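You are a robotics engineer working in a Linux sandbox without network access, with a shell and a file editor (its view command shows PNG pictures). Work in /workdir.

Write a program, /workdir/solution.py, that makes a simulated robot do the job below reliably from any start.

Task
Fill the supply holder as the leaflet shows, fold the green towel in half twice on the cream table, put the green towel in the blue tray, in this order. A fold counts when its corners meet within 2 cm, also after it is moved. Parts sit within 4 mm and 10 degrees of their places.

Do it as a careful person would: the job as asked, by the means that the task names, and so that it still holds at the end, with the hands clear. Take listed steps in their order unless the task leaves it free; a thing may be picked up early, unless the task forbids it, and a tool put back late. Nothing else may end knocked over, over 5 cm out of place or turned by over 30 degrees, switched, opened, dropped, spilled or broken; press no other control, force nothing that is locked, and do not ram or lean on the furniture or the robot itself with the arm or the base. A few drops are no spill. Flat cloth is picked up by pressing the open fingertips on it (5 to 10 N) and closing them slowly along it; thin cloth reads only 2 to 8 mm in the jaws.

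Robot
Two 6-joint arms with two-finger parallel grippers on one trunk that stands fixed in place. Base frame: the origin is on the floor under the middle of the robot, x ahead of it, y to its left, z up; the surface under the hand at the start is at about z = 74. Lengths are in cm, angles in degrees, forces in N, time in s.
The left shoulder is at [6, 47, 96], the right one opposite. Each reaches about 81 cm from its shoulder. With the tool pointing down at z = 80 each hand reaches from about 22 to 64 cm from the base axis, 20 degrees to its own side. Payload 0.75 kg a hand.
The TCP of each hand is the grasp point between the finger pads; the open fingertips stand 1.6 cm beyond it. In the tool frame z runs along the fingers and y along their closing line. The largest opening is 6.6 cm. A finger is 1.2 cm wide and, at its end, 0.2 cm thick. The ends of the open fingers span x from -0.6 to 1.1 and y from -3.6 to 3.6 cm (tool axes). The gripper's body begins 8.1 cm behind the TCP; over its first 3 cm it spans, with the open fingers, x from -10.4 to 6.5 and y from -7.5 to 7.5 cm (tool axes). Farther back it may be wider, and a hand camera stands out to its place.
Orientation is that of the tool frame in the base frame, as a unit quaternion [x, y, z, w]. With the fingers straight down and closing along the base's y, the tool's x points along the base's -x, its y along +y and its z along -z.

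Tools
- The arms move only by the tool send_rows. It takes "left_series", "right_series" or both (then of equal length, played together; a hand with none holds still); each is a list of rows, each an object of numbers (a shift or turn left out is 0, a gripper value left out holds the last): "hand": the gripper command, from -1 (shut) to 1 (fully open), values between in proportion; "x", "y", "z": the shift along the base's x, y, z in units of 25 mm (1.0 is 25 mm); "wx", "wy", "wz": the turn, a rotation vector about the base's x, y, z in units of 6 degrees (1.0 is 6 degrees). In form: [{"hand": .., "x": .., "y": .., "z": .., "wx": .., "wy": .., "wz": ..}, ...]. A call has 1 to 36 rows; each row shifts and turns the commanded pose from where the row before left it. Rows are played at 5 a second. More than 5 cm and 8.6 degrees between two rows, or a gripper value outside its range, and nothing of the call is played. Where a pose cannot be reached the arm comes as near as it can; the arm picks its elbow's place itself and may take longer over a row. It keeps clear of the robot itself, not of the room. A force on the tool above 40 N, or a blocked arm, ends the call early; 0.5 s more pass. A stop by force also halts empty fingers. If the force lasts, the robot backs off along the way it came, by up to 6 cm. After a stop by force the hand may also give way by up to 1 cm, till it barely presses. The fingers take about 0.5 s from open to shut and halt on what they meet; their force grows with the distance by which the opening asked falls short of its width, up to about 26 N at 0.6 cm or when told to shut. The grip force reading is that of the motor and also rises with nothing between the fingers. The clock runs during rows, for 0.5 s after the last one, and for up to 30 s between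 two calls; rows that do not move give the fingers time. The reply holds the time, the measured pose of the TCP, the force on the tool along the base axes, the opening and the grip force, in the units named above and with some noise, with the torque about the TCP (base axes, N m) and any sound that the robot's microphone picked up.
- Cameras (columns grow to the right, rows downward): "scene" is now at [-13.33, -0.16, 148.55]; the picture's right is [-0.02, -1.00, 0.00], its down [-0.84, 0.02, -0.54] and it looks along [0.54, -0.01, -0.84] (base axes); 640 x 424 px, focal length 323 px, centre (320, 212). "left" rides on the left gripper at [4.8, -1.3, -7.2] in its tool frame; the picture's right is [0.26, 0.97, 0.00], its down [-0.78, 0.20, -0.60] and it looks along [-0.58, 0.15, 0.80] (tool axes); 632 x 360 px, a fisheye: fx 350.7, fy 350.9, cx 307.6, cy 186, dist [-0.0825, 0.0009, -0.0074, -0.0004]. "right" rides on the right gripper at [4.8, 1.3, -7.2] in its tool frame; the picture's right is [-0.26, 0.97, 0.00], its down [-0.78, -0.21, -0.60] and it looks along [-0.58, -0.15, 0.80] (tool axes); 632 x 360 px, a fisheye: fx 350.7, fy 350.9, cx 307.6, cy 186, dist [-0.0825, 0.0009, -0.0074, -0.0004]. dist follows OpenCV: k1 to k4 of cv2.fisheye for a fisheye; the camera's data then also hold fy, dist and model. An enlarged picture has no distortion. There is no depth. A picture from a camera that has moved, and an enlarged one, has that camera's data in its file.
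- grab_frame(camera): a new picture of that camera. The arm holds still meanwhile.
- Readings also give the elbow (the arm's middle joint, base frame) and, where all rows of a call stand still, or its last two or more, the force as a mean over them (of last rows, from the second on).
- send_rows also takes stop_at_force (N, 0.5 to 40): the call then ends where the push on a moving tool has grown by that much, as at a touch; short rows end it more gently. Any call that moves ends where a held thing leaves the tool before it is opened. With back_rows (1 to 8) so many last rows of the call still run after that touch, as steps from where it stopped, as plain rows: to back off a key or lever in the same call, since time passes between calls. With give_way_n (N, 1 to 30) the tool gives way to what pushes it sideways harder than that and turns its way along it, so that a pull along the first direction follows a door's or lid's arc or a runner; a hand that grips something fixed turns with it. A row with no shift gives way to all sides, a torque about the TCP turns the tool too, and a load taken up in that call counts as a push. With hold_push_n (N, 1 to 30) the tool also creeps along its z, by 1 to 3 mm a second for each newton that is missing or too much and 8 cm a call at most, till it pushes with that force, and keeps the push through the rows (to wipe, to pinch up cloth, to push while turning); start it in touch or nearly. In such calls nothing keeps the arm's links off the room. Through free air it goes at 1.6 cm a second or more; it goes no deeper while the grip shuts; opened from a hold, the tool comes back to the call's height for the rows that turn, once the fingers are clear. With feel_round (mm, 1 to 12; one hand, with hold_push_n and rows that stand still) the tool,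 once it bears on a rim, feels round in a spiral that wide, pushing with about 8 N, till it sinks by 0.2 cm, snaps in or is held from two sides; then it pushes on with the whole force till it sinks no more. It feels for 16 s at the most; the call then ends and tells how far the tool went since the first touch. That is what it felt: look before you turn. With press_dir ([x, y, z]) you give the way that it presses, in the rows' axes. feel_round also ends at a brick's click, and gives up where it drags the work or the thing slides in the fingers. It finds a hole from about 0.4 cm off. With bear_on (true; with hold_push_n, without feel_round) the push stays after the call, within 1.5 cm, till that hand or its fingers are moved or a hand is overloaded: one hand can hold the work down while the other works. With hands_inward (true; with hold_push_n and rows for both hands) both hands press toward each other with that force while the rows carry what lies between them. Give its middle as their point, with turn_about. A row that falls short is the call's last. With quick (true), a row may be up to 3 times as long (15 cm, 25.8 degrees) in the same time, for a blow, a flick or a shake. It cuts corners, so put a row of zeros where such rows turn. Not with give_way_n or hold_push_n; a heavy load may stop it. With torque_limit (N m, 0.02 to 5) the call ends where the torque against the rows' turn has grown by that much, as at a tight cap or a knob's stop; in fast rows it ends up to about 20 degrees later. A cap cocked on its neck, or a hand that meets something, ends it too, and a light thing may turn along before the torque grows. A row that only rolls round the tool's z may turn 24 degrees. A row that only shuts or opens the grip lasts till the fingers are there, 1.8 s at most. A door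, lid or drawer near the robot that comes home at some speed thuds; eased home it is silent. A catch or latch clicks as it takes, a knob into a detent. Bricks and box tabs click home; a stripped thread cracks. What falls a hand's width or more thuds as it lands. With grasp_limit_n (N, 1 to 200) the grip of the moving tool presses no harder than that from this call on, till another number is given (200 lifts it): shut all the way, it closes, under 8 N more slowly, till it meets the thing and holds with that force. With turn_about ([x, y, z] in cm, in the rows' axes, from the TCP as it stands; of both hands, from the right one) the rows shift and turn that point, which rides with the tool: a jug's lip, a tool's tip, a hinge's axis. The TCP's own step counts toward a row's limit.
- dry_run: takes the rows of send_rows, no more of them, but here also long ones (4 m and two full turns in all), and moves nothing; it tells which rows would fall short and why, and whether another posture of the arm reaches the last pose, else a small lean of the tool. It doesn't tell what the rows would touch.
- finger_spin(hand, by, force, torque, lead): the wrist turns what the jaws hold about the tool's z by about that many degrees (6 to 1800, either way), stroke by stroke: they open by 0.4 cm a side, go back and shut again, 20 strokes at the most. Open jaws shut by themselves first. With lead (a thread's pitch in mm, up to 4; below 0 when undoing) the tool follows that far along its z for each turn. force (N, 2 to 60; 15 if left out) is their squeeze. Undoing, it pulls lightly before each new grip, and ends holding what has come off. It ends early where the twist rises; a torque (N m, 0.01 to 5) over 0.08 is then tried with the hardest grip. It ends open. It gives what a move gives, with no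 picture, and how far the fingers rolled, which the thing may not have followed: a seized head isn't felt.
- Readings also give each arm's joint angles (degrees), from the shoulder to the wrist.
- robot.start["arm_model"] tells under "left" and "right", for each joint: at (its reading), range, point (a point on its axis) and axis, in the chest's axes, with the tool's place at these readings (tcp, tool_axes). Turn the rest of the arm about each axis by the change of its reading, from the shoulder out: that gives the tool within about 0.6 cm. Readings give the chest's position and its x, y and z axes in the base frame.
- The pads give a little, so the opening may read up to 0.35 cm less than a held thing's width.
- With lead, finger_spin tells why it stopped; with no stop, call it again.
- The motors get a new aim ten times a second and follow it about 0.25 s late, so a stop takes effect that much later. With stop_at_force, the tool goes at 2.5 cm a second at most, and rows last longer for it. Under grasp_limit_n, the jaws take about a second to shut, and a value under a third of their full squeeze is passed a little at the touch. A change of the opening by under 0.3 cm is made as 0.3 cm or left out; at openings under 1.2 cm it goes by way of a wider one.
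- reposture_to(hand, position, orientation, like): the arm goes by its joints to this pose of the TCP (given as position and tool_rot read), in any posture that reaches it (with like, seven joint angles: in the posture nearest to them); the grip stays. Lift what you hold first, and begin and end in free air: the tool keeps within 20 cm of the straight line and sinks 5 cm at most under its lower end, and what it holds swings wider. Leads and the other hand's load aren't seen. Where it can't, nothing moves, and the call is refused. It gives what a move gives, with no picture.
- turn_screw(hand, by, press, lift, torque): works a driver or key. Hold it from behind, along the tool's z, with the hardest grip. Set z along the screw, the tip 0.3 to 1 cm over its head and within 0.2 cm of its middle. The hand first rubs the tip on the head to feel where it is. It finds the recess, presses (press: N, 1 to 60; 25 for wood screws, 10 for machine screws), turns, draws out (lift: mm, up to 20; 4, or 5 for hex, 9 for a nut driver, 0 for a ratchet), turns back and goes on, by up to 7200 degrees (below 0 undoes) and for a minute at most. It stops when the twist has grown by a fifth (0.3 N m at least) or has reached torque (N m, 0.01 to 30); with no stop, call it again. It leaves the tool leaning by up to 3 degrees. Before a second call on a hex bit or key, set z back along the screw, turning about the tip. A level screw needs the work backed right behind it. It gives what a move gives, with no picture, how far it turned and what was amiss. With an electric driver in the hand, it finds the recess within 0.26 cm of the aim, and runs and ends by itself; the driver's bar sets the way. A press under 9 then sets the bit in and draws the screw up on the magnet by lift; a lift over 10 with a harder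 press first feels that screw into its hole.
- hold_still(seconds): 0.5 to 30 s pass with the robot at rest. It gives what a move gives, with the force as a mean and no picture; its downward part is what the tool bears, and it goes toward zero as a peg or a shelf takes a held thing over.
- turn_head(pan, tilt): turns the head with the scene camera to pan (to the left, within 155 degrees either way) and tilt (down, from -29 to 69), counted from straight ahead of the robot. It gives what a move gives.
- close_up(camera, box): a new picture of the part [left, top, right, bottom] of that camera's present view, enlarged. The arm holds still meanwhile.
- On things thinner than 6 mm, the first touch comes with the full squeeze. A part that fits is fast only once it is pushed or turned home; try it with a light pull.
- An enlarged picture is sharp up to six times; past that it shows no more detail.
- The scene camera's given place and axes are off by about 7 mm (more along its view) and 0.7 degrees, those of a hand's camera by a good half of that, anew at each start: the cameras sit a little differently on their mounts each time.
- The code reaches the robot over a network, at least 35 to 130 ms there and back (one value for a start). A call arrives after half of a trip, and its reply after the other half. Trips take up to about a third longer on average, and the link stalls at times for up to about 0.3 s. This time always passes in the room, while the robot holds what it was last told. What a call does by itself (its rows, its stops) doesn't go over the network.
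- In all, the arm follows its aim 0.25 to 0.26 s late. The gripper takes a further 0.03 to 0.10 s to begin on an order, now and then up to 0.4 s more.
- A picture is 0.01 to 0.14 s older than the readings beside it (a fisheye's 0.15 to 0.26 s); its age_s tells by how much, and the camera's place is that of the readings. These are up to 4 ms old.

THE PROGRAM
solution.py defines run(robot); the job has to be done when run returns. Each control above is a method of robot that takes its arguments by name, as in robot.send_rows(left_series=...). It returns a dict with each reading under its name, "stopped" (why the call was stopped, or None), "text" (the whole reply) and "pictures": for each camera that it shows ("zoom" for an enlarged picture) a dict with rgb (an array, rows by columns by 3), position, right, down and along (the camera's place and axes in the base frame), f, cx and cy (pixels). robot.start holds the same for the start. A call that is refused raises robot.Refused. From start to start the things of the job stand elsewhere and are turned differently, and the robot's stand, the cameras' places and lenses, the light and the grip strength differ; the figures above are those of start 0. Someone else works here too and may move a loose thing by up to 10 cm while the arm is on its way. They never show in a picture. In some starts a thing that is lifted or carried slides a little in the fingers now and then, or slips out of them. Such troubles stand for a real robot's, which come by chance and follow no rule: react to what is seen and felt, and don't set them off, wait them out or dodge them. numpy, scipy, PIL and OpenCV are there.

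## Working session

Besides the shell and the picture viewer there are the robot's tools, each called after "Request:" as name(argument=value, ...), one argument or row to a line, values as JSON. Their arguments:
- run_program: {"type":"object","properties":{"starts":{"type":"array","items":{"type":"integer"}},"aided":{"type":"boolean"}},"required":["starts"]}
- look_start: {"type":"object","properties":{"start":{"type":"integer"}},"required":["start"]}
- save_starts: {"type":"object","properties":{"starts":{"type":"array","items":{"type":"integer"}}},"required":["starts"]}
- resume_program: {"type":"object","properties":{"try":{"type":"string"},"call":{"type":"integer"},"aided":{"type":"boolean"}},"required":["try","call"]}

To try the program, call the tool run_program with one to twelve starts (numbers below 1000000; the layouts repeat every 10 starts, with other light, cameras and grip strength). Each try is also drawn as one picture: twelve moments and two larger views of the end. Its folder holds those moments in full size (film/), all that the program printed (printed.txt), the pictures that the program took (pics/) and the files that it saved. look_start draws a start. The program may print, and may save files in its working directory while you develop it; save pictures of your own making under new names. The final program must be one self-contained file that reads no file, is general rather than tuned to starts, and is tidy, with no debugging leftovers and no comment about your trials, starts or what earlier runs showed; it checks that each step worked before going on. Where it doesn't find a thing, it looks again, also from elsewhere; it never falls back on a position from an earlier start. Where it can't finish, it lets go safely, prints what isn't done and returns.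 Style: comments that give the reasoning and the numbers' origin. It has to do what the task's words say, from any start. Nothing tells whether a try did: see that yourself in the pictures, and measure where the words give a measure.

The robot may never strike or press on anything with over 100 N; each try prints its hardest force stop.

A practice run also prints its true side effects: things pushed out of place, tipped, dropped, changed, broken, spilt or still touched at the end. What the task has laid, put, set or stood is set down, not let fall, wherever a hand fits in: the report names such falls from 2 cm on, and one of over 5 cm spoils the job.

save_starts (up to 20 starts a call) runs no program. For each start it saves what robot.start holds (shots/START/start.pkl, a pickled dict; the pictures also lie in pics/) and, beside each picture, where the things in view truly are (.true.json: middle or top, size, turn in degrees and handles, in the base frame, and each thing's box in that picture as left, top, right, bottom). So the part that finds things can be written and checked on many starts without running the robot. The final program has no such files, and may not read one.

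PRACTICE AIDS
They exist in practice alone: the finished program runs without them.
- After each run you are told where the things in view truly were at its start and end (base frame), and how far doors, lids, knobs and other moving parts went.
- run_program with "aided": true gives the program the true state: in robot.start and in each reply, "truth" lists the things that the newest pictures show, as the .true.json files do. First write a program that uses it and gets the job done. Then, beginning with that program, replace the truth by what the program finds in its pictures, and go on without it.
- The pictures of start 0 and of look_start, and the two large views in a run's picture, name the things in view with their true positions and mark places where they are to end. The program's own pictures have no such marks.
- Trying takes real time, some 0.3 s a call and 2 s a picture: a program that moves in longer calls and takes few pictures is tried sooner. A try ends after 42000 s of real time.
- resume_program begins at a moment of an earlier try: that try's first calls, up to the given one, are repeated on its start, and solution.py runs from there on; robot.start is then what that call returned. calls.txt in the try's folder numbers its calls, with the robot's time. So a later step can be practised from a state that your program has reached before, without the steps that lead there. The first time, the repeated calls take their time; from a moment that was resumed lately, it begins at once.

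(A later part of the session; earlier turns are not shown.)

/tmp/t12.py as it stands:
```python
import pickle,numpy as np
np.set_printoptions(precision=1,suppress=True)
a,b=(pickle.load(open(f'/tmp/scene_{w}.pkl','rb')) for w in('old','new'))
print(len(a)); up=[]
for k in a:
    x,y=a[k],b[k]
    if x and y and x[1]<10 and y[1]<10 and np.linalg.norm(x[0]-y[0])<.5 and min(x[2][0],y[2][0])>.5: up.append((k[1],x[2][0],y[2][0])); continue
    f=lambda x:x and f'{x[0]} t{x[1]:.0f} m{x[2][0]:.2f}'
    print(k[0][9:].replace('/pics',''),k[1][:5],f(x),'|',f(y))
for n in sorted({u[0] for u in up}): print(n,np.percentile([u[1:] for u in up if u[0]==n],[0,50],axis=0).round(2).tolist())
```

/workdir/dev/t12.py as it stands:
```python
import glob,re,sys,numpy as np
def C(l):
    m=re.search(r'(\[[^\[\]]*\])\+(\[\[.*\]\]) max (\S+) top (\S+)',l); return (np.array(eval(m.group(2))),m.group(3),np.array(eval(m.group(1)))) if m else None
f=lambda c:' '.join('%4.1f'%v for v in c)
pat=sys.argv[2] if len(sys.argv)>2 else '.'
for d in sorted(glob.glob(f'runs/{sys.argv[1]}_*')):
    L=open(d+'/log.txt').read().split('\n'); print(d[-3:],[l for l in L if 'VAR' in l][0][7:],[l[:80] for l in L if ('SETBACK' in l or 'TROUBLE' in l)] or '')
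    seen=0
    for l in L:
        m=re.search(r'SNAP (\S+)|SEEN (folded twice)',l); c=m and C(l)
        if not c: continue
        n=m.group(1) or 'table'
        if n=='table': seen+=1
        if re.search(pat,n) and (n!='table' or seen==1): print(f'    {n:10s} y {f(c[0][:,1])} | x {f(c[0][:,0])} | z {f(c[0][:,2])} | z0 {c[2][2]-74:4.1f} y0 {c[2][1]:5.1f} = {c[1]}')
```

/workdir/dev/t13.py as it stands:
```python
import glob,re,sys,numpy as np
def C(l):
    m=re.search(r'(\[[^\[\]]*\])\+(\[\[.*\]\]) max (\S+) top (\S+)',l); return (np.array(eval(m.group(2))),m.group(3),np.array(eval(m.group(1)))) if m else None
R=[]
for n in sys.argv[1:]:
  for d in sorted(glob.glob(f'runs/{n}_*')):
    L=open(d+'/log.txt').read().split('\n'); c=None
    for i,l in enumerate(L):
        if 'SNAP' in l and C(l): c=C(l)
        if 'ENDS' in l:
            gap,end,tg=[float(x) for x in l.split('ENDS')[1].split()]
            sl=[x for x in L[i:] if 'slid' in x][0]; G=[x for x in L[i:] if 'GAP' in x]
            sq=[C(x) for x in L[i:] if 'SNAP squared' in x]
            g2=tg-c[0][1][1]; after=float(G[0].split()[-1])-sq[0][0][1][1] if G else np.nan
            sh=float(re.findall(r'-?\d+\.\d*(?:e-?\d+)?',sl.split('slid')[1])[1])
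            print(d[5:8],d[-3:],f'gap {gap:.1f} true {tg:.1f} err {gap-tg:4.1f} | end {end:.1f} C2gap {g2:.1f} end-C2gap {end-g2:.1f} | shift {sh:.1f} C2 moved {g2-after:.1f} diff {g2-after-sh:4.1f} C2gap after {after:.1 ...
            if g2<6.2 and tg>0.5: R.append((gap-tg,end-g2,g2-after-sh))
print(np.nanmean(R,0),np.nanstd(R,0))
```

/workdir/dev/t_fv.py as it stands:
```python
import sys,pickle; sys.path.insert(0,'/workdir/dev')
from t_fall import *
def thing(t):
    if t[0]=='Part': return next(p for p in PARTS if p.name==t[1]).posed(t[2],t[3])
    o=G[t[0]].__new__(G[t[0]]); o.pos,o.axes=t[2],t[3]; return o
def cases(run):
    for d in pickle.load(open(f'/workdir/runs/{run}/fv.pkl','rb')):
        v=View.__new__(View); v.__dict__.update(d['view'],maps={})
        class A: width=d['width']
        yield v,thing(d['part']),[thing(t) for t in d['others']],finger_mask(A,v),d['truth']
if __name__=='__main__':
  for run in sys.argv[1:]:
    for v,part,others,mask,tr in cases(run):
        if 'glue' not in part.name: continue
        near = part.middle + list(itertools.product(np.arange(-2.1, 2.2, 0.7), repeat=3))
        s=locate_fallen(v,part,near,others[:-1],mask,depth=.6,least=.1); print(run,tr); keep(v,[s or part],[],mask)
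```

Request:
run_program(
  starts=[720,721,722,723,724,725,726,727,728,729,732,737],
  aided=true,
)

```text
start 720: the program ran to its end; ended at 344 s after 251 calls; force stops 2, the hardest at 41 N; side effects: none; picture: runs/113_start720/film.png
truly, at the start (base frame, cm): green wire spool middle [43.4, 43.1, 75.5], turned -92.0 degrees; red wire spool middle [40.3, 54.5, 75.5], turned -176.0 degrees; black wire spool middle [36.3, 27.5, 75.5], turned -26.0 degrees; glue bottle middle [49.8, 50.3, 77.9], turned -51.0 degrees; blue fuse jar middle [36.3, 34.7, 76.1], turned -118.0 degrees; yellow grease pot middle [34.6, 42.6, 75.6], turned 12.0 degrees; green towel middle [42.1, 2.2, 74.1], its own corners [[26.1, 21.8, 74.1], [29.5, -18.2, 74.1], [57.2, -16.9, 74.1], [53.8, 23.0, 74.1]], 100% lying open; cream table top [60.0, 1.5, 74.0], turned -90.0 degrees; towel tray top [45.0, -33.0, 74.4], turned -90.0 degrees; blue tray middle [45.0, -33.0, 75.7], turned -90.0 degrees
truly, at the end (base frame, cm): green wire spool middle [43.4, 43.1, 75.5], turned -92.0 degrees; red wire spool middle [40.3, 54.5, 75.5], turned -176.0 degrees; black wire spool middle [36.3, 27.5, 75.5], turned -26.0 degrees; glue bottle middle [49.8, 50.3, 77.9], turned -51.0 degrees; blue fuse jar middle [36.3, 34.7, 76.1], turned -118.0 degrees; yellow grease pot middle [34.6, 42.6, 75.6], turned 12.0 degrees; green towel middle [42.3, -32.4, 74.8], its own corners [[32.2, -38.7, 74.6], [32.6, -38.5, 74.9], [33.3, -38.8, 75.7], [32.5, -38.3, 74.5]], 26% lying open; cream table top [60.0, 1.5, 74.0], turned -90.0 degrees; towel tray top [44.9, -32.6, 74.4], turned -90.0 degrees; blue tray middle [44.9, -32.6, 75.7], turned -90.0 degrees
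All done.

start 721: the program ran to its end; ended at 347 s after 249 calls; force stops 0; side effects: none; picture: runs/113_start721/film.png
truly, at the start (base frame, cm): green wire spool middle [42.2, 47.9, 75.5], turned -106.0 degrees; red wire spool middle [43.5, 39.5, 75.5], turned 169.0 degrees; black wire spool middle [41.1, 29.8, 75.5], turned 156.0 degrees; glue bottle middle [32.7, 34.9, 77.9], turned -107.0 degrees; blue fuse jar middle [29.2, 43.0, 76.1], turned 176.0 degrees; yellow grease pot middle [32.2, 53.2, 75.6], turned 138.0 degrees; green towel middle [50.4, 0.6, 74.1], its own corners [[35.0, 20.6, 74.1], [37.2, -19.4, 74.1], [64.9, -19.0, 74.1], [62.7, 21.1, 74.1]], 100% lying open; cream table top [60.0, 1.5, 74.0], turned -90.0 degrees; towel tray top [45.0, -33.0, 74.4], turned -90.0 degrees
truly, at the end (base frame, cm): green wire spool middle [42.2, 47.9, 75.5], turned -106.0 degrees; red wire spool middle [43.5, 39.5, 75.5], turned 169.0 degrees; black wire spool middle [41.1, 29.8, 75.5], turned 156.0 degrees; glue bottle middle [32.7, 34.9, 77.9], turned -107.0 degrees; blue fuse jar middle [29.2, 43.0, 76.1], turned 176.0 degrees; yellow grease pot middle [32.2, 53.2, 75.6], turned 138.0 degrees; green towel middle [41.5, -32.7, 74.8], its own corners [[31.5, -38.2, 74.6], [31.5, -38.1, 74.9], [32.1, -38.5, 75.6], [31.9, -38.0, 74.5]], 27% lying open; cream table top [60.0, 1.5, 74.0], turned -90.0 degrees; towel tray top [44.3, -32.6, 74.4], turned -91.0 degrees; blue tray middle [44.3, -32.6, 75.7], turned -91.0 degrees
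All done.

start 722: the program ran to its end; ended at 325 s after 250 calls; force stops 0; side effects: none; picture: runs/113_start722/film.png
truly, at the start (base frame, cm): green wire spool middle [55.9, 51.4, 75.5], turned 69.0 degrees; red wire spool middle [49.5, 28.3, 75.5], turned -66.0 degrees; black wire spool middle [38.4, 42.5, 75.5], turned -151.0 degrees; glue bottle middle [38.4, 33.8, 77.9], turned 65.0 degrees; blue fuse jar middle [33.7, 53.8, 76.1], turned 80.0 degrees; yellow grease pot middle [43.2, 53.1, 75.6], turned -28.0 degrees; green towel middle [51.9, 0.5, 74.1], its own corners [[34.6, 18.9, 74.1], [40.8, -20.8, 74.1], [68.3, -17.5, 74.1], [62.1, 22.1, 74.1]], 100% lying open; cream table top [65.0, 1.5, 74.0], turned -90.0 degrees; towel tray top [50.0, -33.0, 74.4], turned -90.0 degrees
truly, at the end (base frame, cm): green wire spool middle [55.9, 51.4, 75.5], turned 69.0 degrees; red wire spool middle [49.5, 28.3, 75.5], turned -66.0 degrees; black wire spool middle [38.4, 42.5, 75.5], turned -151.0 degrees; glue bottle middle [38.4, 33.8, 77.9], turned 65.0 degrees; blue fuse jar middle [33.7, 53.8, 76.1], turned 80.0 degrees; yellow grease pot middle [43.2, 53.1, 75.6], turned -28.0 degrees; green towel middle [47.1, -32.8, 74.8], its own corners [[37.2, -38.8, 74.6], [37.2, -38.9, 74.7], [37.6, -39.2, 75.6], [37.9, -38.3, 74.5]], 27% lying open; cream table top [65.0, 1.5, 74.0], turned -90.0 degrees; towel tray top [50.0, -32.5, 74.4], turned -91.0 degrees; blue tray middle [50.0, -32.5, 75.7], turned -91.0 degrees
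All done.

start 723: the program ran to its end; ended at 319 s after 249 calls; force stops 0; side effects: none; picture: runs/113_start723/film.png
truly, at the start (base frame, cm): green wire spool middle [32.6, 54.3, 75.5], turned -175.0 degrees; red wire spool middle [37.7, 35.2, 75.5], turned -91.0 degrees; black wire spool middle [39.2, 27.8, 75.5], turned 89.0 degrees; glue bottle middle [47.2, 51.1, 77.9], turned -42.0 degrees; blue fuse jar middle [44.4, 42.1, 76.1], turned -132.0 degrees; yellow grease pot middle [30.3, 42.2, 75.6], turned -99.0 degrees; green towel middle [46.2, -1.3, 74.1], its own corners [[30.3, 18.3, 74.1], [33.5, -21.7, 74.1], [61.2, -20.5, 74.1], [58.0, 19.5, 74.1]], 100% lying open; cream table top [60.0, 1.5, 74.0], turned -90.0 degrees; towel tray top [45.0, -33.0, 74.4], turned -90.0 degrees; blue tray middle [45.0, -33.0, 75.7], turned -90.0 degrees; leaflet middle [75.8, 21.1, 87.3], turned -91.0 degrees
truly, at the end (base frame, cm): green wire spool middle [32.6, 54.3, 75.5], turned -175.0 degrees; red wire spool middle [37.7, 35.2, 75.5], turned -91.0 degrees; black wire spool middle [39.2, 27.8, 75.5], turned 89.0 degrees; glue bottle middle [47.2, 51.1, 77.9], turned -42.0 degrees; blue fuse jar middle [44.4, 42.1, 76.1], turned -132.0 degrees; yellow grease pot middle [30.3, 42.2, 75.6], turned -99.0 degrees; green towel middle [42.6, -32.4, 74.8], its own corners [[32.6, -37.8, 74.6], [32.6, -37.8, 75.1], [33.0, -38.2, 75.5], [32.7, -37.1, 74.5]], 27% lying open; cream table top [60.0, 1.5, 74.0], turned -90.0 degrees; towel tray top [45.5, -32.4, 74.4], turned -92.0 degrees; blue tray middle [45.5, -32.4, 75.7], turned -92.0 degrees
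All done.

start 724: the program ran to its end; ended at 344 s after 246 calls; force stops 0; side effects: none; picture: runs/113_start724/film.png
truly, at the start (base frame, cm): green wire spool middle [44.1, 29.9, 75.5], turned 84.0 degrees; red wire spool middle [34.8, 27.6, 75.5], turned 148.0 degrees; black wire spool middle [34.0, 43.8, 75.5], turned 72.0 degrees; glue bottle middle [42.9, 53.7, 77.9], turned -149.0 degrees; blue fuse jar middle [55.1, 51.4, 76.1], turned 86.0 degrees; yellow grease pot middle [30.4, 36.1, 75.6], turned 148.0 degrees; green towel middle [47.6, -1.1, 74.1], its own corners [[31.8, 18.6, 74.1], [34.8, -21.4, 74.1], [62.5, -20.3, 74.1], [59.5, 19.7, 74.1]], 100% lying open; cream table top [60.0, 1.5, 74.0], turned -90.0 degrees; towel tray top [45.0, -33.0, 74.4], turned -90.0 degrees; leaflet middle [78.1, 20.8, 87.3], turned -93.0 degrees; blue tray middle [45.0, -33.0, 75.7], turned -90.0 degrees
truly, at the end (base frame, cm): green wire spool middle [44.1, 29.9, 75.5], turned 84.0 degrees; red wire spool middle [34.8, 27.6, 75.5], turned 148.0 degrees; black wire spool middle [34.0, 43.8, 75.5], turned 72.0 degrees; glue bottle middle [42.9, 53.7, 77.9], turned -149.0 degrees; blue fuse jar middle [55.1, 51.4, 76.1], turned 86.0 degrees; yellow grease pot middle [30.4, 36.1, 75.6], turned 148.0 degrees; green towel middle [42.8, -32.8, 74.9], its own corners [[32.3, -38.5, 74.6], [33.1, -38.3, 74.9], [34.0, -39.0, 75.6], [32.4, -38.0, 74.5]], 26% lying open; cream table top [60.0, 1.5, 74.0], turned -90.0 degrees; towel tray top [45.0, -32.6, 74.4], turned -91.0 degrees; blue tray middle [45.0, -32.6, 75.7], turned -91.0 degrees
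All done.

start 725: the program ran to its end; ended at 333 s after 249 calls; force stops 0; side effects: none; picture: runs/113_start725/film.png
truly, at the start (base frame, cm): green wire spool middle [48.8, 53.8, 75.5], turned -96.0 degrees; red wire spool middle [43.6, 30.4, 75.5], turned 112.0 degrees; black wire spool middle [36.6, 29.2, 75.5], turned -179.0 degrees; glue bottle middle [39.0, 47.2, 77.9], turned -130.0 degrees; blue fuse jar middle [27.7, 30.0, 76.1], turned -71.0 degrees; yellow grease pot middle [38.2, 39.0, 75.6], turned 31.0 degrees; green towel middle [50.7, 0.0, 74.1], its own corners [[35.8, 20.4, 74.1], [37.0, -19.7, 74.1], [64.7, -19.9, 74.1], [63.5, 20.2, 74.1]], 100% lying open; cream table top [60.0, 1.5, 74.0], turned -90.0 degrees; towel tray top [45.0, -33.0, 74.4], turned -90.0 degrees; blue tray middle [45.0, -33.0, 75.7], turned -90.0 degrees
truly, at the end (base frame, cm): green wire spool middle [48.8, 53.8, 75.5], turned -96.0 degrees; red wire spool middle [43.6, 30.4, 75.5], turned 112.0 degrees; black wire spool middle [36.6, 29.2, 75.5], turned -179.0 degrees; glue bottle middle [39.0, 47.2, 77.9], turned -130.0 degrees; blue fuse jar middle [27.7, 30.0, 76.1], turned -71.0 degrees; yellow grease pot middle [38.2, 39.0, 75.6], turned 31.0 degrees; green towel middle [42.6, -32.6, 74.8], its own corners [[32.6, -37.8, 74.6], [32.6, -37.7, 74.8], [33.1, -38.3, 75.6], [32.6, -37.5, 74.5]], 27% lying open; cream table top [60.0, 1.5, 74.0], turned -90.0 degrees; towel tray top [45.4, -32.6, 74.4], turned -92.0 degrees; blue tray middle [45.4, -32.6, 75.7], turned -92.0 degrees
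All done.

start 726: the program ran to its end; ended at 312 s after 235 calls; force stops 0; side effects: none; picture: runs/113_start726/film.png
truly, at the start (base frame, cm): green wire spool middle [37.6, 50.0, 75.5], turned 9.0 degrees; red wire spool middle [33.7, 41.1, 75.5], turned 110.0 degrees; black wire spool middle [39.0, 30.3, 75.5], turned -22.0 degrees; glue bottle middle [30.3, 33.9, 77.9], turned 122.0 degrees; blue fuse jar middle [26.6, 51.7, 76.1], turned -160.0 degrees; yellow grease pot middle [26.2, 41.6, 75.6], turned 119.0 degrees; green towel middle [43.9, 1.6, 74.1], its own corners [[30.1, 22.7, 74.1], [29.3, -17.4, 74.1], [57.0, -19.0, 74.1], [57.8, 21.1, 74.1]], 100% lying open; cream table top [55.0, 1.5, 74.0], turned -90.0 degrees; towel tray top [40.0, -33.0, 74.4], turned -90.0 degrees
truly, at the end (base frame, cm): green wire spool middle [37.6, 50.0, 75.5], turned 9.0 degrees; red wire spool middle [33.7, 41.1, 75.5], turned 110.0 degrees; black wire spool middle [39.0, 30.3, 75.5], turned -22.0 degrees; glue bottle middle [30.3, 33.9, 77.9], turned 122.0 degrees; blue fuse jar middle [26.6, 51.7, 76.1], turned -160.0 degrees; yellow grease pot middle [26.2, 41.6, 75.6], turned 119.0 degrees; green towel middle [35.4, -32.6, 74.9], its own corners [[25.8, -38.3, 74.6], [25.8, -37.1, 74.7], [26.6, -38.3, 76.8], [25.9, -37.9, 74.5]], 26% lying open; cream table top [55.0, 1.5, 74.0], turned -90.0 degrees; towel tray top [38.6, -32.5, 74.4], turned -92.0 degrees; blue tray middle [38.6, -32.5, 75.7], turned -92.0 degrees
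All done.

start 727: the program ran to its end; ended at 329 s after 246 calls; force stops 0; side effects: none; picture: runs/113_start727/film.png
truly, at the start (base frame, cm): green wire spool middle [46.6, 47.4, 75.5], turned 171.0 degrees; red wire spool middle [42.5, 29.0, 75.5], turned -100.0 degrees; black wire spool middle [51.5, 30.7, 75.5], turned -166.0 degrees; glue bottle middle [49.1, 37.0, 77.9], turned -175.0 degrees; blue fuse jar middle [42.7, 37.4, 76.1], turned 32.0 degrees; yellow grease pot middle [62.8, 51.9, 75.6], turned 32.0 degrees; green towel middle [52.9, -1.1, 74.1], its own corners [[37.3, 18.7, 74.1], [40.0, -21.3, 74.1], [67.6, -20.5, 74.1], [65.0, 19.5, 74.1]], 100% lying open; cream table top [70.0, 1.5, 74.0], turned -90.0 degrees; towel tray top [55.0, -33.0, 74.4], turned -90.0 degrees
truly, at the end (base frame, cm): green wire spool middle [46.6, 47.4, 75.5], turned 171.0 degrees; red wire spool middle [42.5, 29.0, 75.5], turned -100.0 degrees; black wire spool middle [51.5, 30.7, 75.5], turned -166.0 degrees; glue bottle middle [49.1, 37.0, 77.9], turned -175.0 degrees; blue fuse jar middle [42.7, 37.4, 76.1], turned 32.0 degrees; yellow grease pot middle [62.8, 51.9, 75.6], turned 32.0 degrees; green towel middle [52.8, -32.2, 74.8], its own corners [[42.7, -37.3, 74.6], [42.8, -37.1, 74.9], [43.1, -37.5, 75.7], [42.8, -36.9, 74.5]], 27% lying open; cream table top [70.0, 1.5, 74.0], turned -90.0 degrees; towel tray top [55.5, -32.2, 74.4], turned -91.0 degrees
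All done.

start 728: the program ran to its end; ended at 312 s after 247 calls; force stops 0; side effects: none; picture: runs/113_start728/film.png
truly, at the start (base frame, cm): green wire spool middle [39.6, 51.2, 75.5], turned 84.0 degrees; red wire spool middle [38.2, 42.1, 75.5], turned 133.0 degrees; black wire spool middle [41.4, 32.9, 75.5], turned 86.0 degrees; glue bottle middle [31.3, 30.3, 77.9], turned 83.0 degrees; blue fuse jar middle [29.2, 47.0, 76.1], turned -40.0 degrees; yellow grease pot middle [50.5, 53.5, 75.6], turned 106.0 degrees; green towel middle [48.8, 1.0, 74.1], its own corners [[30.9, 18.9, 74.1], [38.4, -20.6, 74.1], [65.8, -16.5, 74.1], [58.3, 22.9, 74.1]], 100% lying open; cream table top [60.0, 1.5, 74.0], turned -90.0 degrees; towel tray top [45.0, -33.0, 74.4], turned -90.0 degrees
truly, at the end (base frame, cm): green wire spool middle [39.6, 51.2, 75.5], turned 84.0 degrees; red wire spool middle [38.2, 42.1, 75.5], turned 133.0 degrees; black wire spool middle [41.4, 32.9, 75.5], turned 86.0 degrees; glue bottle middle [31.3, 30.3, 77.9], turned 83.0 degrees; blue fuse jar middle [29.2, 47.0, 76.1], turned -40.0 degrees; yellow grease pot middle [50.5, 53.5, 75.6], turned 106.0 degrees; green towel middle [42.4, -32.7, 74.8], its own corners [[32.1, -38.4, 74.5], [32.2, -38.2, 75.1], [32.7, -38.2, 75.9], [32.9, -38.3, 74.5]], 27% lying open; cream table top [60.0, 1.5, 74.0], turned -90.0 degrees; towel tray top [44.8, -32.6, 74.4], turned -91.0 degrees; blue tray middle [44.8, -32.6, 75.7], turned -91.0 degrees
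All done.

start 729: the program ran to its end; ended at 329 s after 249 calls; force stops 0; side effects: none; picture: runs/113_start729/film.png
truly, at the start (base frame, cm): green wire spool middle [34.6, 45.2, 75.5], turned -155.0 degrees; red wire spool middle [45.6, 41.2, 75.5], turned 103.0 degrees; black wire spool middle [43.0, 30.3, 75.5], turned 171.0 degrees; glue bottle middle [30.0, 38.4, 77.9], turned 22.0 degrees; blue fuse jar middle [39.7, 55.8, 76.1], turned 141.0 degrees; yellow grease pot middle [34.4, 28.7, 75.6], turned -28.0 degrees; green towel middle [44.9, -0.4, 74.1], its own corners [[27.9, 18.3, 74.1], [33.4, -21.4, 74.1], [60.9, -18.7, 74.1], [55.5, 21.0, 74.1]], 100% lying open; cream table top [60.0, 1.5, 74.0], turned -90.0 degrees; towel tray top [45.0, -33.0, 74.4], turned -90.0 degrees; blue tray middle [45.0, -33.0, 75.7], turned -90.0 degrees
truly, at the end (base frame, cm): green wire spool middle [34.6, 45.2, 75.5], turned -155.0 degrees; red wire spool middle [45.6, 41.2, 75.5], turned 103.0 degrees; black wire spool middle [43.0, 30.3, 75.5], turned 171.0 degrees; glue bottle middle [30.0, 38.4, 77.9], turned 22.0 degrees; blue fuse jar middle [39.7, 55.8, 76.1], turned 141.0 degrees; yellow grease pot middle [34.4, 28.7, 75.6], turned -28.0 degrees; green towel middle [42.6, -31.7, 74.8], its own corners [[32.4, -36.9, 74.6], [32.4, -36.6, 74.8], [32.9, -36.8, 75.9], [32.4, -36.6, 74.5]], 27% lying open; cream table top [60.0, 1.5, 74.0], turned -90.0 degrees; towel tray top [45.2, -32.3, 74.4], turned -92.0 degrees; blue tray middle [45.2, -32.3, 75.7], turned -92.0 degrees
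All done.

start 732: the program ran to its end; ended at 154 s after 131 calls; force stops 0; side effects: none; picture: runs/113_start732/film.png
truly, at the start (base frame, cm): green wire spool middle [55.9, 51.4, 75.5], turned 69.0 degrees; red wire spool middle [49.5, 28.3, 75.5], turned -66.0 degrees; black wire spool middle [38.4, 42.5, 75.5], turned -151.0 degrees; glue bottle middle [38.4, 33.8, 77.9], turned 66.0 degrees; blue fuse jar middle [33.7, 53.8, 76.1], turned 80.0 degrees; yellow grease pot middle [43.2, 53.1, 75.6], turned -28.0 degrees; green towel middle [51.9, 0.5, 74.1], its own corners [[34.6, 18.9, 74.1], [40.8, -20.7, 74.1], [68.3, -17.5, 74.1], [62.1, 22.1, 74.1]], 100% lying open; cream table top [65.0, 1.5, 74.0], turned -90.0 degrees; towel tray top [50.0, -33.0, 74.4], turned -90.0 degrees
truly, at the end (base frame, cm): green wire spool middle [55.9, 51.4, 75.5], turned 69.0 degrees; red wire spool middle [49.5, 28.3, 75.5], turned -66.0 degrees; black wire spool middle [38.4, 42.5, 75.5], turned -151.0 degrees; glue bottle middle [38.4, 33.8, 77.9], turned 66.0 degrees; blue fuse jar middle [33.7, 53.8, 76.1], turned 80.0 degrees; yellow grease pot middle [43.2, 53.1, 75.6], turned -28.0 degrees; green towel middle [53.5, 0.8, 74.3], its own corners [[43.3, 20.1, 74.1], [48.1, -19.6, 74.1], [68.6, -15.9, 74.1], [56.4, 22.3, 74.1]], 68% lying open; cream table top [65.0, 1.5, 74.0], turned -90.0 degrees; towel tray top [50.0, -33.0, 74.4], turned -90.0 degrees; blue tray middle [50.0, -33.0, 75.7], turned -90.0 degrees
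Setback: the towel is not in the fingers.
Setback: the towel is not in the fingers.
Setback: the arm does not get through with the towel.
Stopped: the arm does not get through with the towel. Not done: fold the towel once; fold it again; put it in the tray.

start 737: the program ran to its end; ended at 407 s after 291 calls; force stops 0; side effects: none; picture: runs/113_start737/film.png
truly, at the start (base frame, cm): green wire spool middle [46.6, 47.4, 75.5], turned 171.0 degrees; red wire spool middle [42.5, 29.0, 75.5], turned -100.0 degrees; black wire spool middle [51.5, 30.7, 75.5], turned -166.0 degrees; glue bottle middle [49.1, 37.0, 77.9], turned -175.0 degrees; blue fuse jar middle [42.7, 37.4, 76.1], turned 32.0 degrees; yellow grease pot middle [62.8, 51.9, 75.6], turned 32.0 degrees; green towel middle [52.9, -1.1, 74.1], its own corners [[37.3, 18.7, 74.1], [40.0, -21.3, 74.1], [67.6, -20.5, 74.1], [65.0, 19.5, 74.1]], 100% lying open; cream table top [70.0, 1.5, 74.0], turned -90.0 degrees; towel tray top [55.0, -33.0, 74.4], turned -90.0 degrees; blue tray middle [55.0, -33.0, 75.7], turned -90.0 degrees
truly, at the end (base frame, cm): green wire spool middle [46.6, 47.4, 75.5], turned 171.0 degrees; red wire spool middle [42.5, 29.0, 75.5], turned -100.0 degrees; black wire spool middle [51.5, 30.7, 75.5], turned -166.0 degrees; glue bottle middle [49.1, 37.0, 77.9], turned -175.0 degrees; blue fuse jar middle [42.7, 37.4, 76.1], turned 32.0 degrees; yellow grease pot middle [62.8, 51.9, 75.6], turned 32.0 degrees; green towel middle [52.8, -32.1, 74.8], its own corners [[42.6, -37.3, 74.6], [42.6, -37.3, 74.8], [43.8, -38.2, 75.8], [42.7, -36.8, 74.5]], 27% lying open; cream table top [70.0, 1.5, 74.0], turned -90.0 degrees; towel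 tray top [55.4, -32.2, 74.4], turned -92.0 degrees
Setback: the towel has been moved.
All done.
```

```bash
cd /workdir; python3 dev/t12.py 113 'table|dr[1-4]|drawn|squared|patted'; python3 dev/t13.py 113; grep -h -E "fence|fast " runs/113_*/log.txt | cut -c1-140
```

```text
720  {'mode': 'guard', 'gin': 3.0, 'gz': 3.2} 
    table      y -0.7 -0.8 -1.3 | x -0.1 -0.1  0.1 | z  0.3  1.1 -0.1 | z0  0.2 y0   2.6 = 1.4
    dr1        y -0.8 -0.7 -0.6 | x -0.2 -0.5  0.3 | z  0.8  2.2  0.0 | z0  0.1 y0  -8.4 = 2.4
    dr2        y -0.8 -0.7 -0.6 | x -0.1 -0.4  0.4 | z  0.8  2.3  0.0 | z0  0.1 y0  -8.5 = 2.4
    dr3        y  0.1 -0.5 -0.7 | x  0.1 -0.2  0.4 | z  2.0  3.6 -0.2 | z0  1.1 y0  -9.9 = 3.9
    dr4        y -0.2 -3.9  0.3 | x  0.2  0.1  0.2 | z -0.3 -2.8 -1.1 | z0  5.5 y0 -13.3 = 4.8
    drawn      y -1.0 -1.7 -0.8 | x  0.0 -0.2  0.2 | z  0.1  1.1 -0.2 | z0  0.7 y0 -14.7 = 2.0
    squared    y -0.4 -1.1 -0.4 | x  0.0 -0.3  0.2 | z  0.3  1.2 -0.1 | z0  0.6 y0 -13.0 = 1.7
    patted     y -0.4 -1.1 -0.4 | x  0.2 -0.2  0.3 | z  0.2  1.0 -0.2 | z0  0.7 y0 -13.0 = 1.5
721  {'mode': 'guard', 'gin': 3.0, 'gz': 2.5} 
    table      y  0.0 -0.4 -1.3 | x  0.1 -0.1  0.2 | z  0.2  0.8 -0.1 | z0  0.2 y0   0.7 = 1.3
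    dr1        y -0.3 -0.6 -0.5 | x  0.2 -0.3  0.6 | z  0.4  1.7  0.0 | z0  0.1 y0 -10.3 = 1.9
    dr2        y -0.3 -0.6 -0.5 | x  0.1 -0.3  0.5 | z  0.4  1.7  0.0 | z0  0.1 y0 -10.4 = 1.9
    dr3        y -0.4 -1.5 -0.6 | x  0.2 -0.2  0.6 | z  0.6  2.3  0.0 | z0  3.0 y0 -11.4 = 2.8
    dr4        y -0.1 -4.3  0.2 | x  0.2 -0.4  0.2 | z -0.1 -3.3 -1.5 | z0  5.2 y0 -15.3 = 5.4
    drawn      y -0.5 -1.4 -1.0 | x  0.1 -0.4  0.3 | z  0.1  1.0 -0.2 | z0  0.7 y0 -17.4 = 1.8
    squared    y  0.0 -0.6 -0.4 | x  0.0 -0.4  0.1 | z  0.2  1.2 -0.1 | z0  0.6 y0 -15.1 = 1.4
    patted     y  0.0 -0.5 -0.4 | x  0.1 -0.3  0.2 | z  0.6  1.1 -0.1 | z0  0.6 y0 -15.1 = 1.3
722  {'mode': 'guard', 'gin': 3.0, 'gz': 2.5} 
    table      y -0.7 -1.1 -1.4 | x  0.1  0.0  0.3 | z  0.2  0.9 -0.1 | z0  0.2 y0   1.5 = 1.4
    dr1        y -0.5 -0.8 -0.9 | x -0.1 -0.4  0.6 | z  0.5  1.1  0.0 | z0  0.1 y0 -10.0 = 1.5
    dr2        y -0.5 -0.7 -0.9 | x -0.1 -0.4  0.6 | z  0.5  1.2  0.0 | z0  0.1 y0 -10.1 = 1.6
    dr3        y  0.2  0.2 -0.4 | x  0.0 -0.3  0.6 | z  1.2  2.7  0.4 | z0  0.8 y0 -12.7 = 2.7
    dr4        y -3.1 -3.7  0.2 | x -0.3 -0.4  0.3 | z -1.9 -4.2 -1.6 | z0  5.5 y0 -16.0 = 5.6
    drawn      y -0.6 -1.1 -1.2 | x -0.2 -0.5  0.4 | z  0.2  1.1 -0.2 | z0  0.7 y0 -17.7 = 1.6
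    squared    y  0.0 -0.4 -0.7 | x -0.3 -0.6  0.3 | z  0.3  1.2 -0.1 | z0  0.6 y0 -15.8 = 1.6
    patted     y  0.0 -0.3 -0.7 | x -0.2 -0.5  0.5 | z  0.1  0.8 -0.2 | z0  0.7 y0 -15.8 = 1.5
723  {'mode': 'guard', 'gin': 3.0, 'gz': 3.2} 
    table      y -0.2 -0.7 -1.3 | x  0.0 -0.2  0.4 | z  0.2  1.0 -0.1 | z0  0.2 y0   1.6 = 1.4
    dr1        y -0.5 -0.2 -0.3 | x  0.0 -0.6  0.9 | z  0.8  2.8  0.0 | z0  0.1 y0 -10.2 = 3.2
    dr2        y -0.4 -0.2 -0.3 | x -0.1 -0.7  0.9 | z  0.8  2.8  0.0 | z0  0.1 y0 -10.3 = 3.2
    dr3        y -0.5 -1.0 -0.1 | x  0.0 -0.5  0.7 | z  0.0 -0.2 -0.3 | z0  5.4 y0 -12.2 = 1.5
    dr4        y -0.2 -0.3  0.1 | x  0.2 -0.2  0.8 | z -0.1 -0.2 -0.5 | z0  4.1 y0 -14.5 = 1.1
    drawn      y -0.5 -1.3 -0.3 | x  0.1 -0.4  0.8 | z  0.2  0.9 -0.2 | z0  0.7 y0 -17.7 = 1.9
    squared    y  0.0 -0.3  0.0 | x -0.2 -0.6  0.5 | z  0.3  0.9 -0.1 | z0  0.6 y0 -14.4 = 1.5
    patted     y  0.0 -0.3  0.0 | x  0.0 -0.6  0.6 | z  0.5  0.8 -0.2 | z0  0.7 y0 -14.4 = 1.6
724  {'mode': 'guard', 'gin': 3.0, 'gz': 3.2} 
    table      y -0.5 -0.9 -1.3 | x  0.2  0.0  0.1 | z  0.2  0.8 -0.1 | z0  0.2 y0   0.7 = 1.3
    dr1        y -0.9 -1.5 -0.7 | x  0.4 -0.2  0.6 | z  0.4  1.2  0.0 | z0  0.1 y0 -10.0 = 1.9
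    dr2        y -0.9 -1.6 -0.7 | x  0.4 -0.2  0.6 | z  0.4  1.2  0.0 | z0  0.1 y0 -10.0 = 2.0
    dr3        y -0.5 -0.4 -0.2 | x  0.4 -0.2  0.7 | z  1.3  4.1 -0.2 | z0  0.3 y0 -12.4 = 4.4
    dr4        y -1.1 -2.7 -0.1 | x  0.4 -0.2  0.6 | z  1.2  2.2 -0.2 | z0  3.3 y0 -12.8 = 3.6
    drawn      y -1.0 -1.9 -0.2 | x  0.2 -0.4  0.5 | z  0.2  1.0 -0.2 | z0  0.7 y0 -17.4 = 2.3
    squared    y -0.9 -1.8 -0.1 | x  0.1 -0.5  0.5 | z  0.2  1.0 -0.2 | z0  0.7 y0 -16.2 = 2.3
    patted     y -0.8 -1.7 -0.1 | x  0.2 -0.4  0.6 | z  0.2  0.9 -0.2 | z0  0.7 y0 -16.2 = 2.2
725  {'mode': 'guard', 'gin': 3.0, 'gz': 3.2} 
    table      y -0.4 -0.8 -1.4 | x  0.0 -0.2  0.1 | z  0.2  0.7 -0.1 | z0  0.2 y0  -0.3 = 1.4
    dr1        y  0.1 -0.3 -0.8 | x  0.2 -0.4  0.5 | z  1.4  3.2 -0.4 | z0  0.9 y0 -11.4 = 3.7
    dr2        y  0.2 -0.3 -0.7 | x  0.2 -0.4  0.5 | z  1.5  3.2 -0.3 | z0  0.9 y0 -11.5 = 3.6
    dr3        y -0.2 -4.7  0.1 | x  0.3 -0.3  0.4 | z -0.1 -3.3 -0.9 | z0  4.9 y0 -15.1 = 5.8
    dr4        y -0.1 -0.3  0.0 | x  0.3 -0.4  0.3 | z -0.1 -0.3 -1.1 | z0  3.5 y0 -15.0 = 1.1
    drawn      y -0.7 -1.6 -0.6 | x  0.2 -0.5  0.4 | z  0.1  1.2 -0.2 | z0  0.7 y0 -18.6 = 2.1
    squared    y  0.0 -0.6  0.0 | x  0.0 -0.6  0.2 | z  0.2  1.1 -0.1 | z0  0.6 y0 -15.0 = 1.6
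    patted     y  0.0 -0.5  0.0 | x  0.1 -0.5  0.3 | z  0.2  0.9 -0.2 | z0  0.7 y0 -15.0 = 1.4
726  {'mode': 'fast', 'gin': 3.0, 'gz': 3.2} 
    table      y  0.4  0.0 -1.2 | x  1.8 -0.1  0.3 | z  0.1  0.3 -0.2 | z0  0.3 y0   1.2 = 2.2
    drawn      y -0.1 -1.8 -1.2 | x  1.4 -0.2  0.5 | z  0.2  1.1 -0.1 | z0  0.6 y0 -17.0 = 2.5
    squared    y  0.0 -0.8 -0.2 | x  1.6  0.0  0.5 | z  0.2  1.7  0.0 | z0  0.5 y0 -15.6 = 2.3
    patted     y  0.0 -0.4 -0.1 | x  1.5  0.4  0.5 | z  0.2  2.3 -0.1 | z0  0.6 y0 -15.6 = 2.4
727  {'mode': 'guard', 'gin': 3.0, 'gz': 3.2} 
    table      y -0.3 -0.7 -1.3 | x  0.1  0.7  0.5 | z  0.2  0.6 -0.1 | z0  0.2 y0   1.6 = 1.4
    dr1        y -0.4 -0.4 -0.4 | x  0.0 -0.1  0.6 | z  0.5  1.9  0.0 | z0  0.1 y0  -9.6 = 2.0
    dr2        y -0.5 -0.4 -0.5 | x  0.1  0.0  0.7 | z  0.5  1.9  0.0 | z0  0.1 y0  -9.6 = 2.0
    dr3        y -0.4 -1.6 -0.3 | x  0.2  0.0  0.6 | z  0.9  2.6 -0.1 | z0  3.1 y0 -11.2 = 3.1
    dr4        y -0.2 -0.8  0.1 | x  0.4  0.2  0.5 | z  0.1  0.1 -0.8 | z0  5.0 y0 -14.9 = 1.3
    drawn      y -0.5 -1.4 -0.6 | x  0.1 -0.2  0.5 | z  0.1  1.4 -0.2 | z0  0.7 y0 -16.7 = 2.0
    squared    y -0.1 -0.5 -0.1 | x  0.0 -0.3  0.3 | z  0.3  1.5 -0.1 | z0  0.6 y0 -14.7 = 1.8
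    patted     y  0.0 -0.3  0.0 | x  0.2 -0.2  0.4 | z  0.2  1.0 -0.2 | z0  0.7 y0 -14.8 = 1.4
728  {'mode': 'guard', 'gin': 3.0, 'gz': 2.5} 
    table      y -0.5 -0.8 -1.5 | x -0.1  0.2  0.2 | z  0.3  1.2 -0.1 | z0  0.2 y0   2.4 = 1.5
    dr1        y -0.7 -0.6 -1.4 | x  0.0 -0.1  0.3 | z  0.6  1.9  0.0 | z0  0.1 y0 -10.0 = 2.1
    dr2        y -0.7 -0.6 -1.5 | x -0.1 -0.2  0.2 | z  0.7  2.0  0.0 | z0  0.1 y0 -10.0 = 2.2
    dr3        y -0.3 -1.6  0.1 | x  0.1  0.2  0.0 | z -0.4 -0.8 -1.9 | z0  6.6 y0 -15.2 = 2.0
    dr4        y -2.4 -4.9 -0.1 | x  0.0  0.2  0.0 | z -0.8 -3.3 -1.9 | z0  5.2 y0 -15.1 = 5.9
    drawn      y -0.8 -1.5 -1.6 | x  0.1  0.0  0.0 | z  0.2  1.6 -0.1 | z0  0.6 y0 -17.3 = 2.2
    squared    y -0.1 -0.8 -0.8 | x  0.1  0.1  0.0 | z  1.1  1.8  0.0 | z0  0.5 y0 -15.2 = 2.0
    patted     y  0.0 -0.6 -0.9 | x  0.2  0.1  0.1 | z  0.6  1.3  0.0 | z0  0.5 y0 -15.2 = 1.4
729  {'mode': 'guard', 'gin': 3.0, 'gz': 2.5} 
    table      y -0.2 -0.6 -1.4 | x  0.3  0.3  0.2 | z  0.2  1.2 -0.1 | z0  0.2 y0   0.3 = 1.5
    dr1        y  0.2  0.3 -0.7 | x  0.4  0.2  0.5 | z  1.1  3.5 -0.3 | z0  0.7 y0 -12.5 = 3.9
    dr2        y  0.1  0.2 -0.8 | x  0.4  0.2  0.5 | z  0.9  3.3 -0.4 | z0  0.9 y0 -12.4 = 3.8
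    dr3        y -0.1 -0.7  0.2 | x  0.5  0.5  0.4 | z  0.0 -0.1 -0.8 | z0  4.8 y0 -16.0 = 1.1
    dr4        y -0.1 -0.3  0.0 | x  0.5  0.3  0.4 | z  0.0 -0.1 -1.0 | z0  3.6 y0 -15.8 = 1.1
    drawn      y -0.5 -1.3 -0.6 | x  0.4  0.1  0.3 | z  0.1  1.3 -0.2 | z0  0.7 y0 -19.8 = 1.8
    squared    y  0.0 -0.5  0.0 | x  0.2  0.0  0.2 | z  0.2  1.3 -0.1 | z0  0.6 y0 -15.8 = 1.5
    patted     y  0.0 -0.4  0.0 | x  0.3  0.1  0.3 | z  0.2  1.3 -0.1 | z0  0.6 y0 -15.8 = 1.5
732  {'mode': 'guard', 'gin': 3.0, 'gz': 3.2} ['[127] SETBACK the towel is not in the fingers', '[196] SETBACK the towel is not in the fingers', '[313] SETBACK the arm does not get through with the towel', '[328] TROUBLE the arm does not get through with the towel']
737  {'mode': 'guard', 'gin': 3.0, 'gz': 3.2} ['[535] SETBACK the towel has been moved']
    table      y -0.1 -0.8 -1.2 | x -0.3 -0.2  0.4 | z  0.1  0.5 -0.2 | z0  0.3 y0   1.2 = 1.3
    dr1        y -0.4 -0.7 -0.4 | x  0.0 -0.8  0.8 | z  0.6  3.0  0.0 | z0  0.1 y0 -11.0 = 3.4
    dr2        y -0.4 -0.7 -0.4 | x  0.0 -0.8  0.8 | z  0.6  3.0  0.0 | z0  0.1 y0 -11.1 = 3.4
    dr3        y -3.5 -4.0  0.3 | x  0.3 -0.6  0.6 | z -2.1 -3.8 -0.8 | z0  5.8 y0 -15.6 = 5.5
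    dr4        y -0.1 -0.1  0.2 | x  0.4 -0.5  0.7 | z  0.1 -0.7 -0.8 | z0  4.3 y0 -15.5 = 1.2
    drawn      y -0.4 -2.0 -0.5 | x  0.2 -0.8  0.6 | z  0.2  1.3 -0.2 | z0  0.7 y0 -18.1 = 2.5
    squared    y  0.0 -1.3  0.0 | x  0.0 -0.9  0.4 | z  0.3  1.4 -0.1 | z0  0.6 y0 -15.3 = 2.4
    patted     y  0.0 -1.1  0.0 | x  0.1 -0.8  0.5 | z  0.2  1.1 -0.2 | z0  0.7 y0 -15.3 = 2.1
113 720 gap 3.3 true 2.1 err  1.2 | end 23.1 C2gap 3.8 end-C2gap 19.3 | shift 2.6 C2 moved 2.3 diff -0.3 C2gap after 1.5 z 1.2
113 721 gap 3.5 true 2.6 err  0.9 | end 23.6 C2gap 4.0 end-C2gap 19.6 | shift 3.1 C2 moved 3.1 diff -0.0 C2gap after 0.9 z 1.2
113 722 gap 3.1 true 2.2 err  0.9 | end 23.0 C2gap 3.3 end-C2gap 19.7 | shift 2.5 C2 moved 2.6 diff  0.1 C2gap after 0.7 z 1.2
113 723 gap 4.6 true 3.7 err  0.9 | end 24.8 C2gap 5.0 end-C2gap 19.8 | shift 4.3 C2 moved 4.3 diff -0.0 C2gap after 0.7 z 0.9
113 724 gap 2.6 true 1.7 err  0.9 | end 22.0 C2gap 3.6 end-C2gap 18.4 | shift 1.5 C2 moved 1.3 diff -0.2 C2gap after 2.3 z 1.0
113 725 gap 5.1 true 4.0 err  1.1 | end 25.3 C2gap 5.6 end-C2gap 19.7 | shift 4.8 C2 moved 4.6 diff -0.1 C2gap after 1.0 z 1.1
113 726 gap 2.2 true 1.9 err  0.3 | end 23.2 C2gap 3.7 end-C2gap 19.5 | shift 2.7 C2 moved 2.4 diff -0.3 C2gap after 1.3 z 1.7
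113 727 gap 3.3 true 2.4 err  0.9 | end 23.7 C2gap 3.8 end-C2gap 19.9 | shift 3.2 C2 moved 2.9 diff -0.3 C2gap after 0.9 z 1.5
113 728 gap 3.7 true 2.5 err  1.2 | end 23.7 C2gap 4.0 end-C2gap 19.7 | shift 3.2 C2 moved 2.8 diff -0.4 C2gap after 1.2 z 1.8
113 729 gap 5.3 true 4.4 err  0.9 | end 25.6 C2gap 5.7 end-C2gap 19.9 | shift 5.2 C2 moved 4.8 diff -0.4 C2gap after 0.9 z 1.3
113 737 gap 4.1 true 3.2 err  0.9 | end 24.3 C2gap 5.2 end-C2gap 19.1 | shift 3.8 C2 moved 3.5 diff -0.3 C2gap after 1.7 z 1.4
[ 0.93572378 19.51835107 -0.20909091] [0.24011936 0.42573077 0.14786078]
[840]   fence [-10.01  -2.63  14.62] [0.6, -1.2, -1.0] stopped in row 1 (left hand): the force on the tool passed its limit at 40 N (the rea
[847]   fence [-12.32  -2.81   7.56] [-1.1, 2.2, 3.0] None
[829]   fence [-13.5   -3.47   5.63] [-2.6, 4.5, 0.1] None
[753]   fence [-11.72  -3.94   5.16] [-0.7, 1.2, -1.2] None
[860]   fence [-12.68  -3.37   6.37] [-1.3, 3.6, 2.4] None
[823]   fence [-12.65  -3.43   7.37] [-1.9, 1.7, 2.4] None
[820]   fast 1.599999999999966 [  0.54 -14.06   0.07] 14.919682747544242 None
[825]   fence [-14.76  -4.23   6.  ] [-4.0, 6.3, 1.3] None
[759]   fence [-12.81  -3.32   6.98] [-7.6, 12.3, 3.5] None
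[873]   fence [-13.47  -3.08   8.54] [-4.6, 6.8, 5.3] None
[886]   fence [-14.45  -3.3    7.57] [-3.4, 5.3, 0.7] None
```

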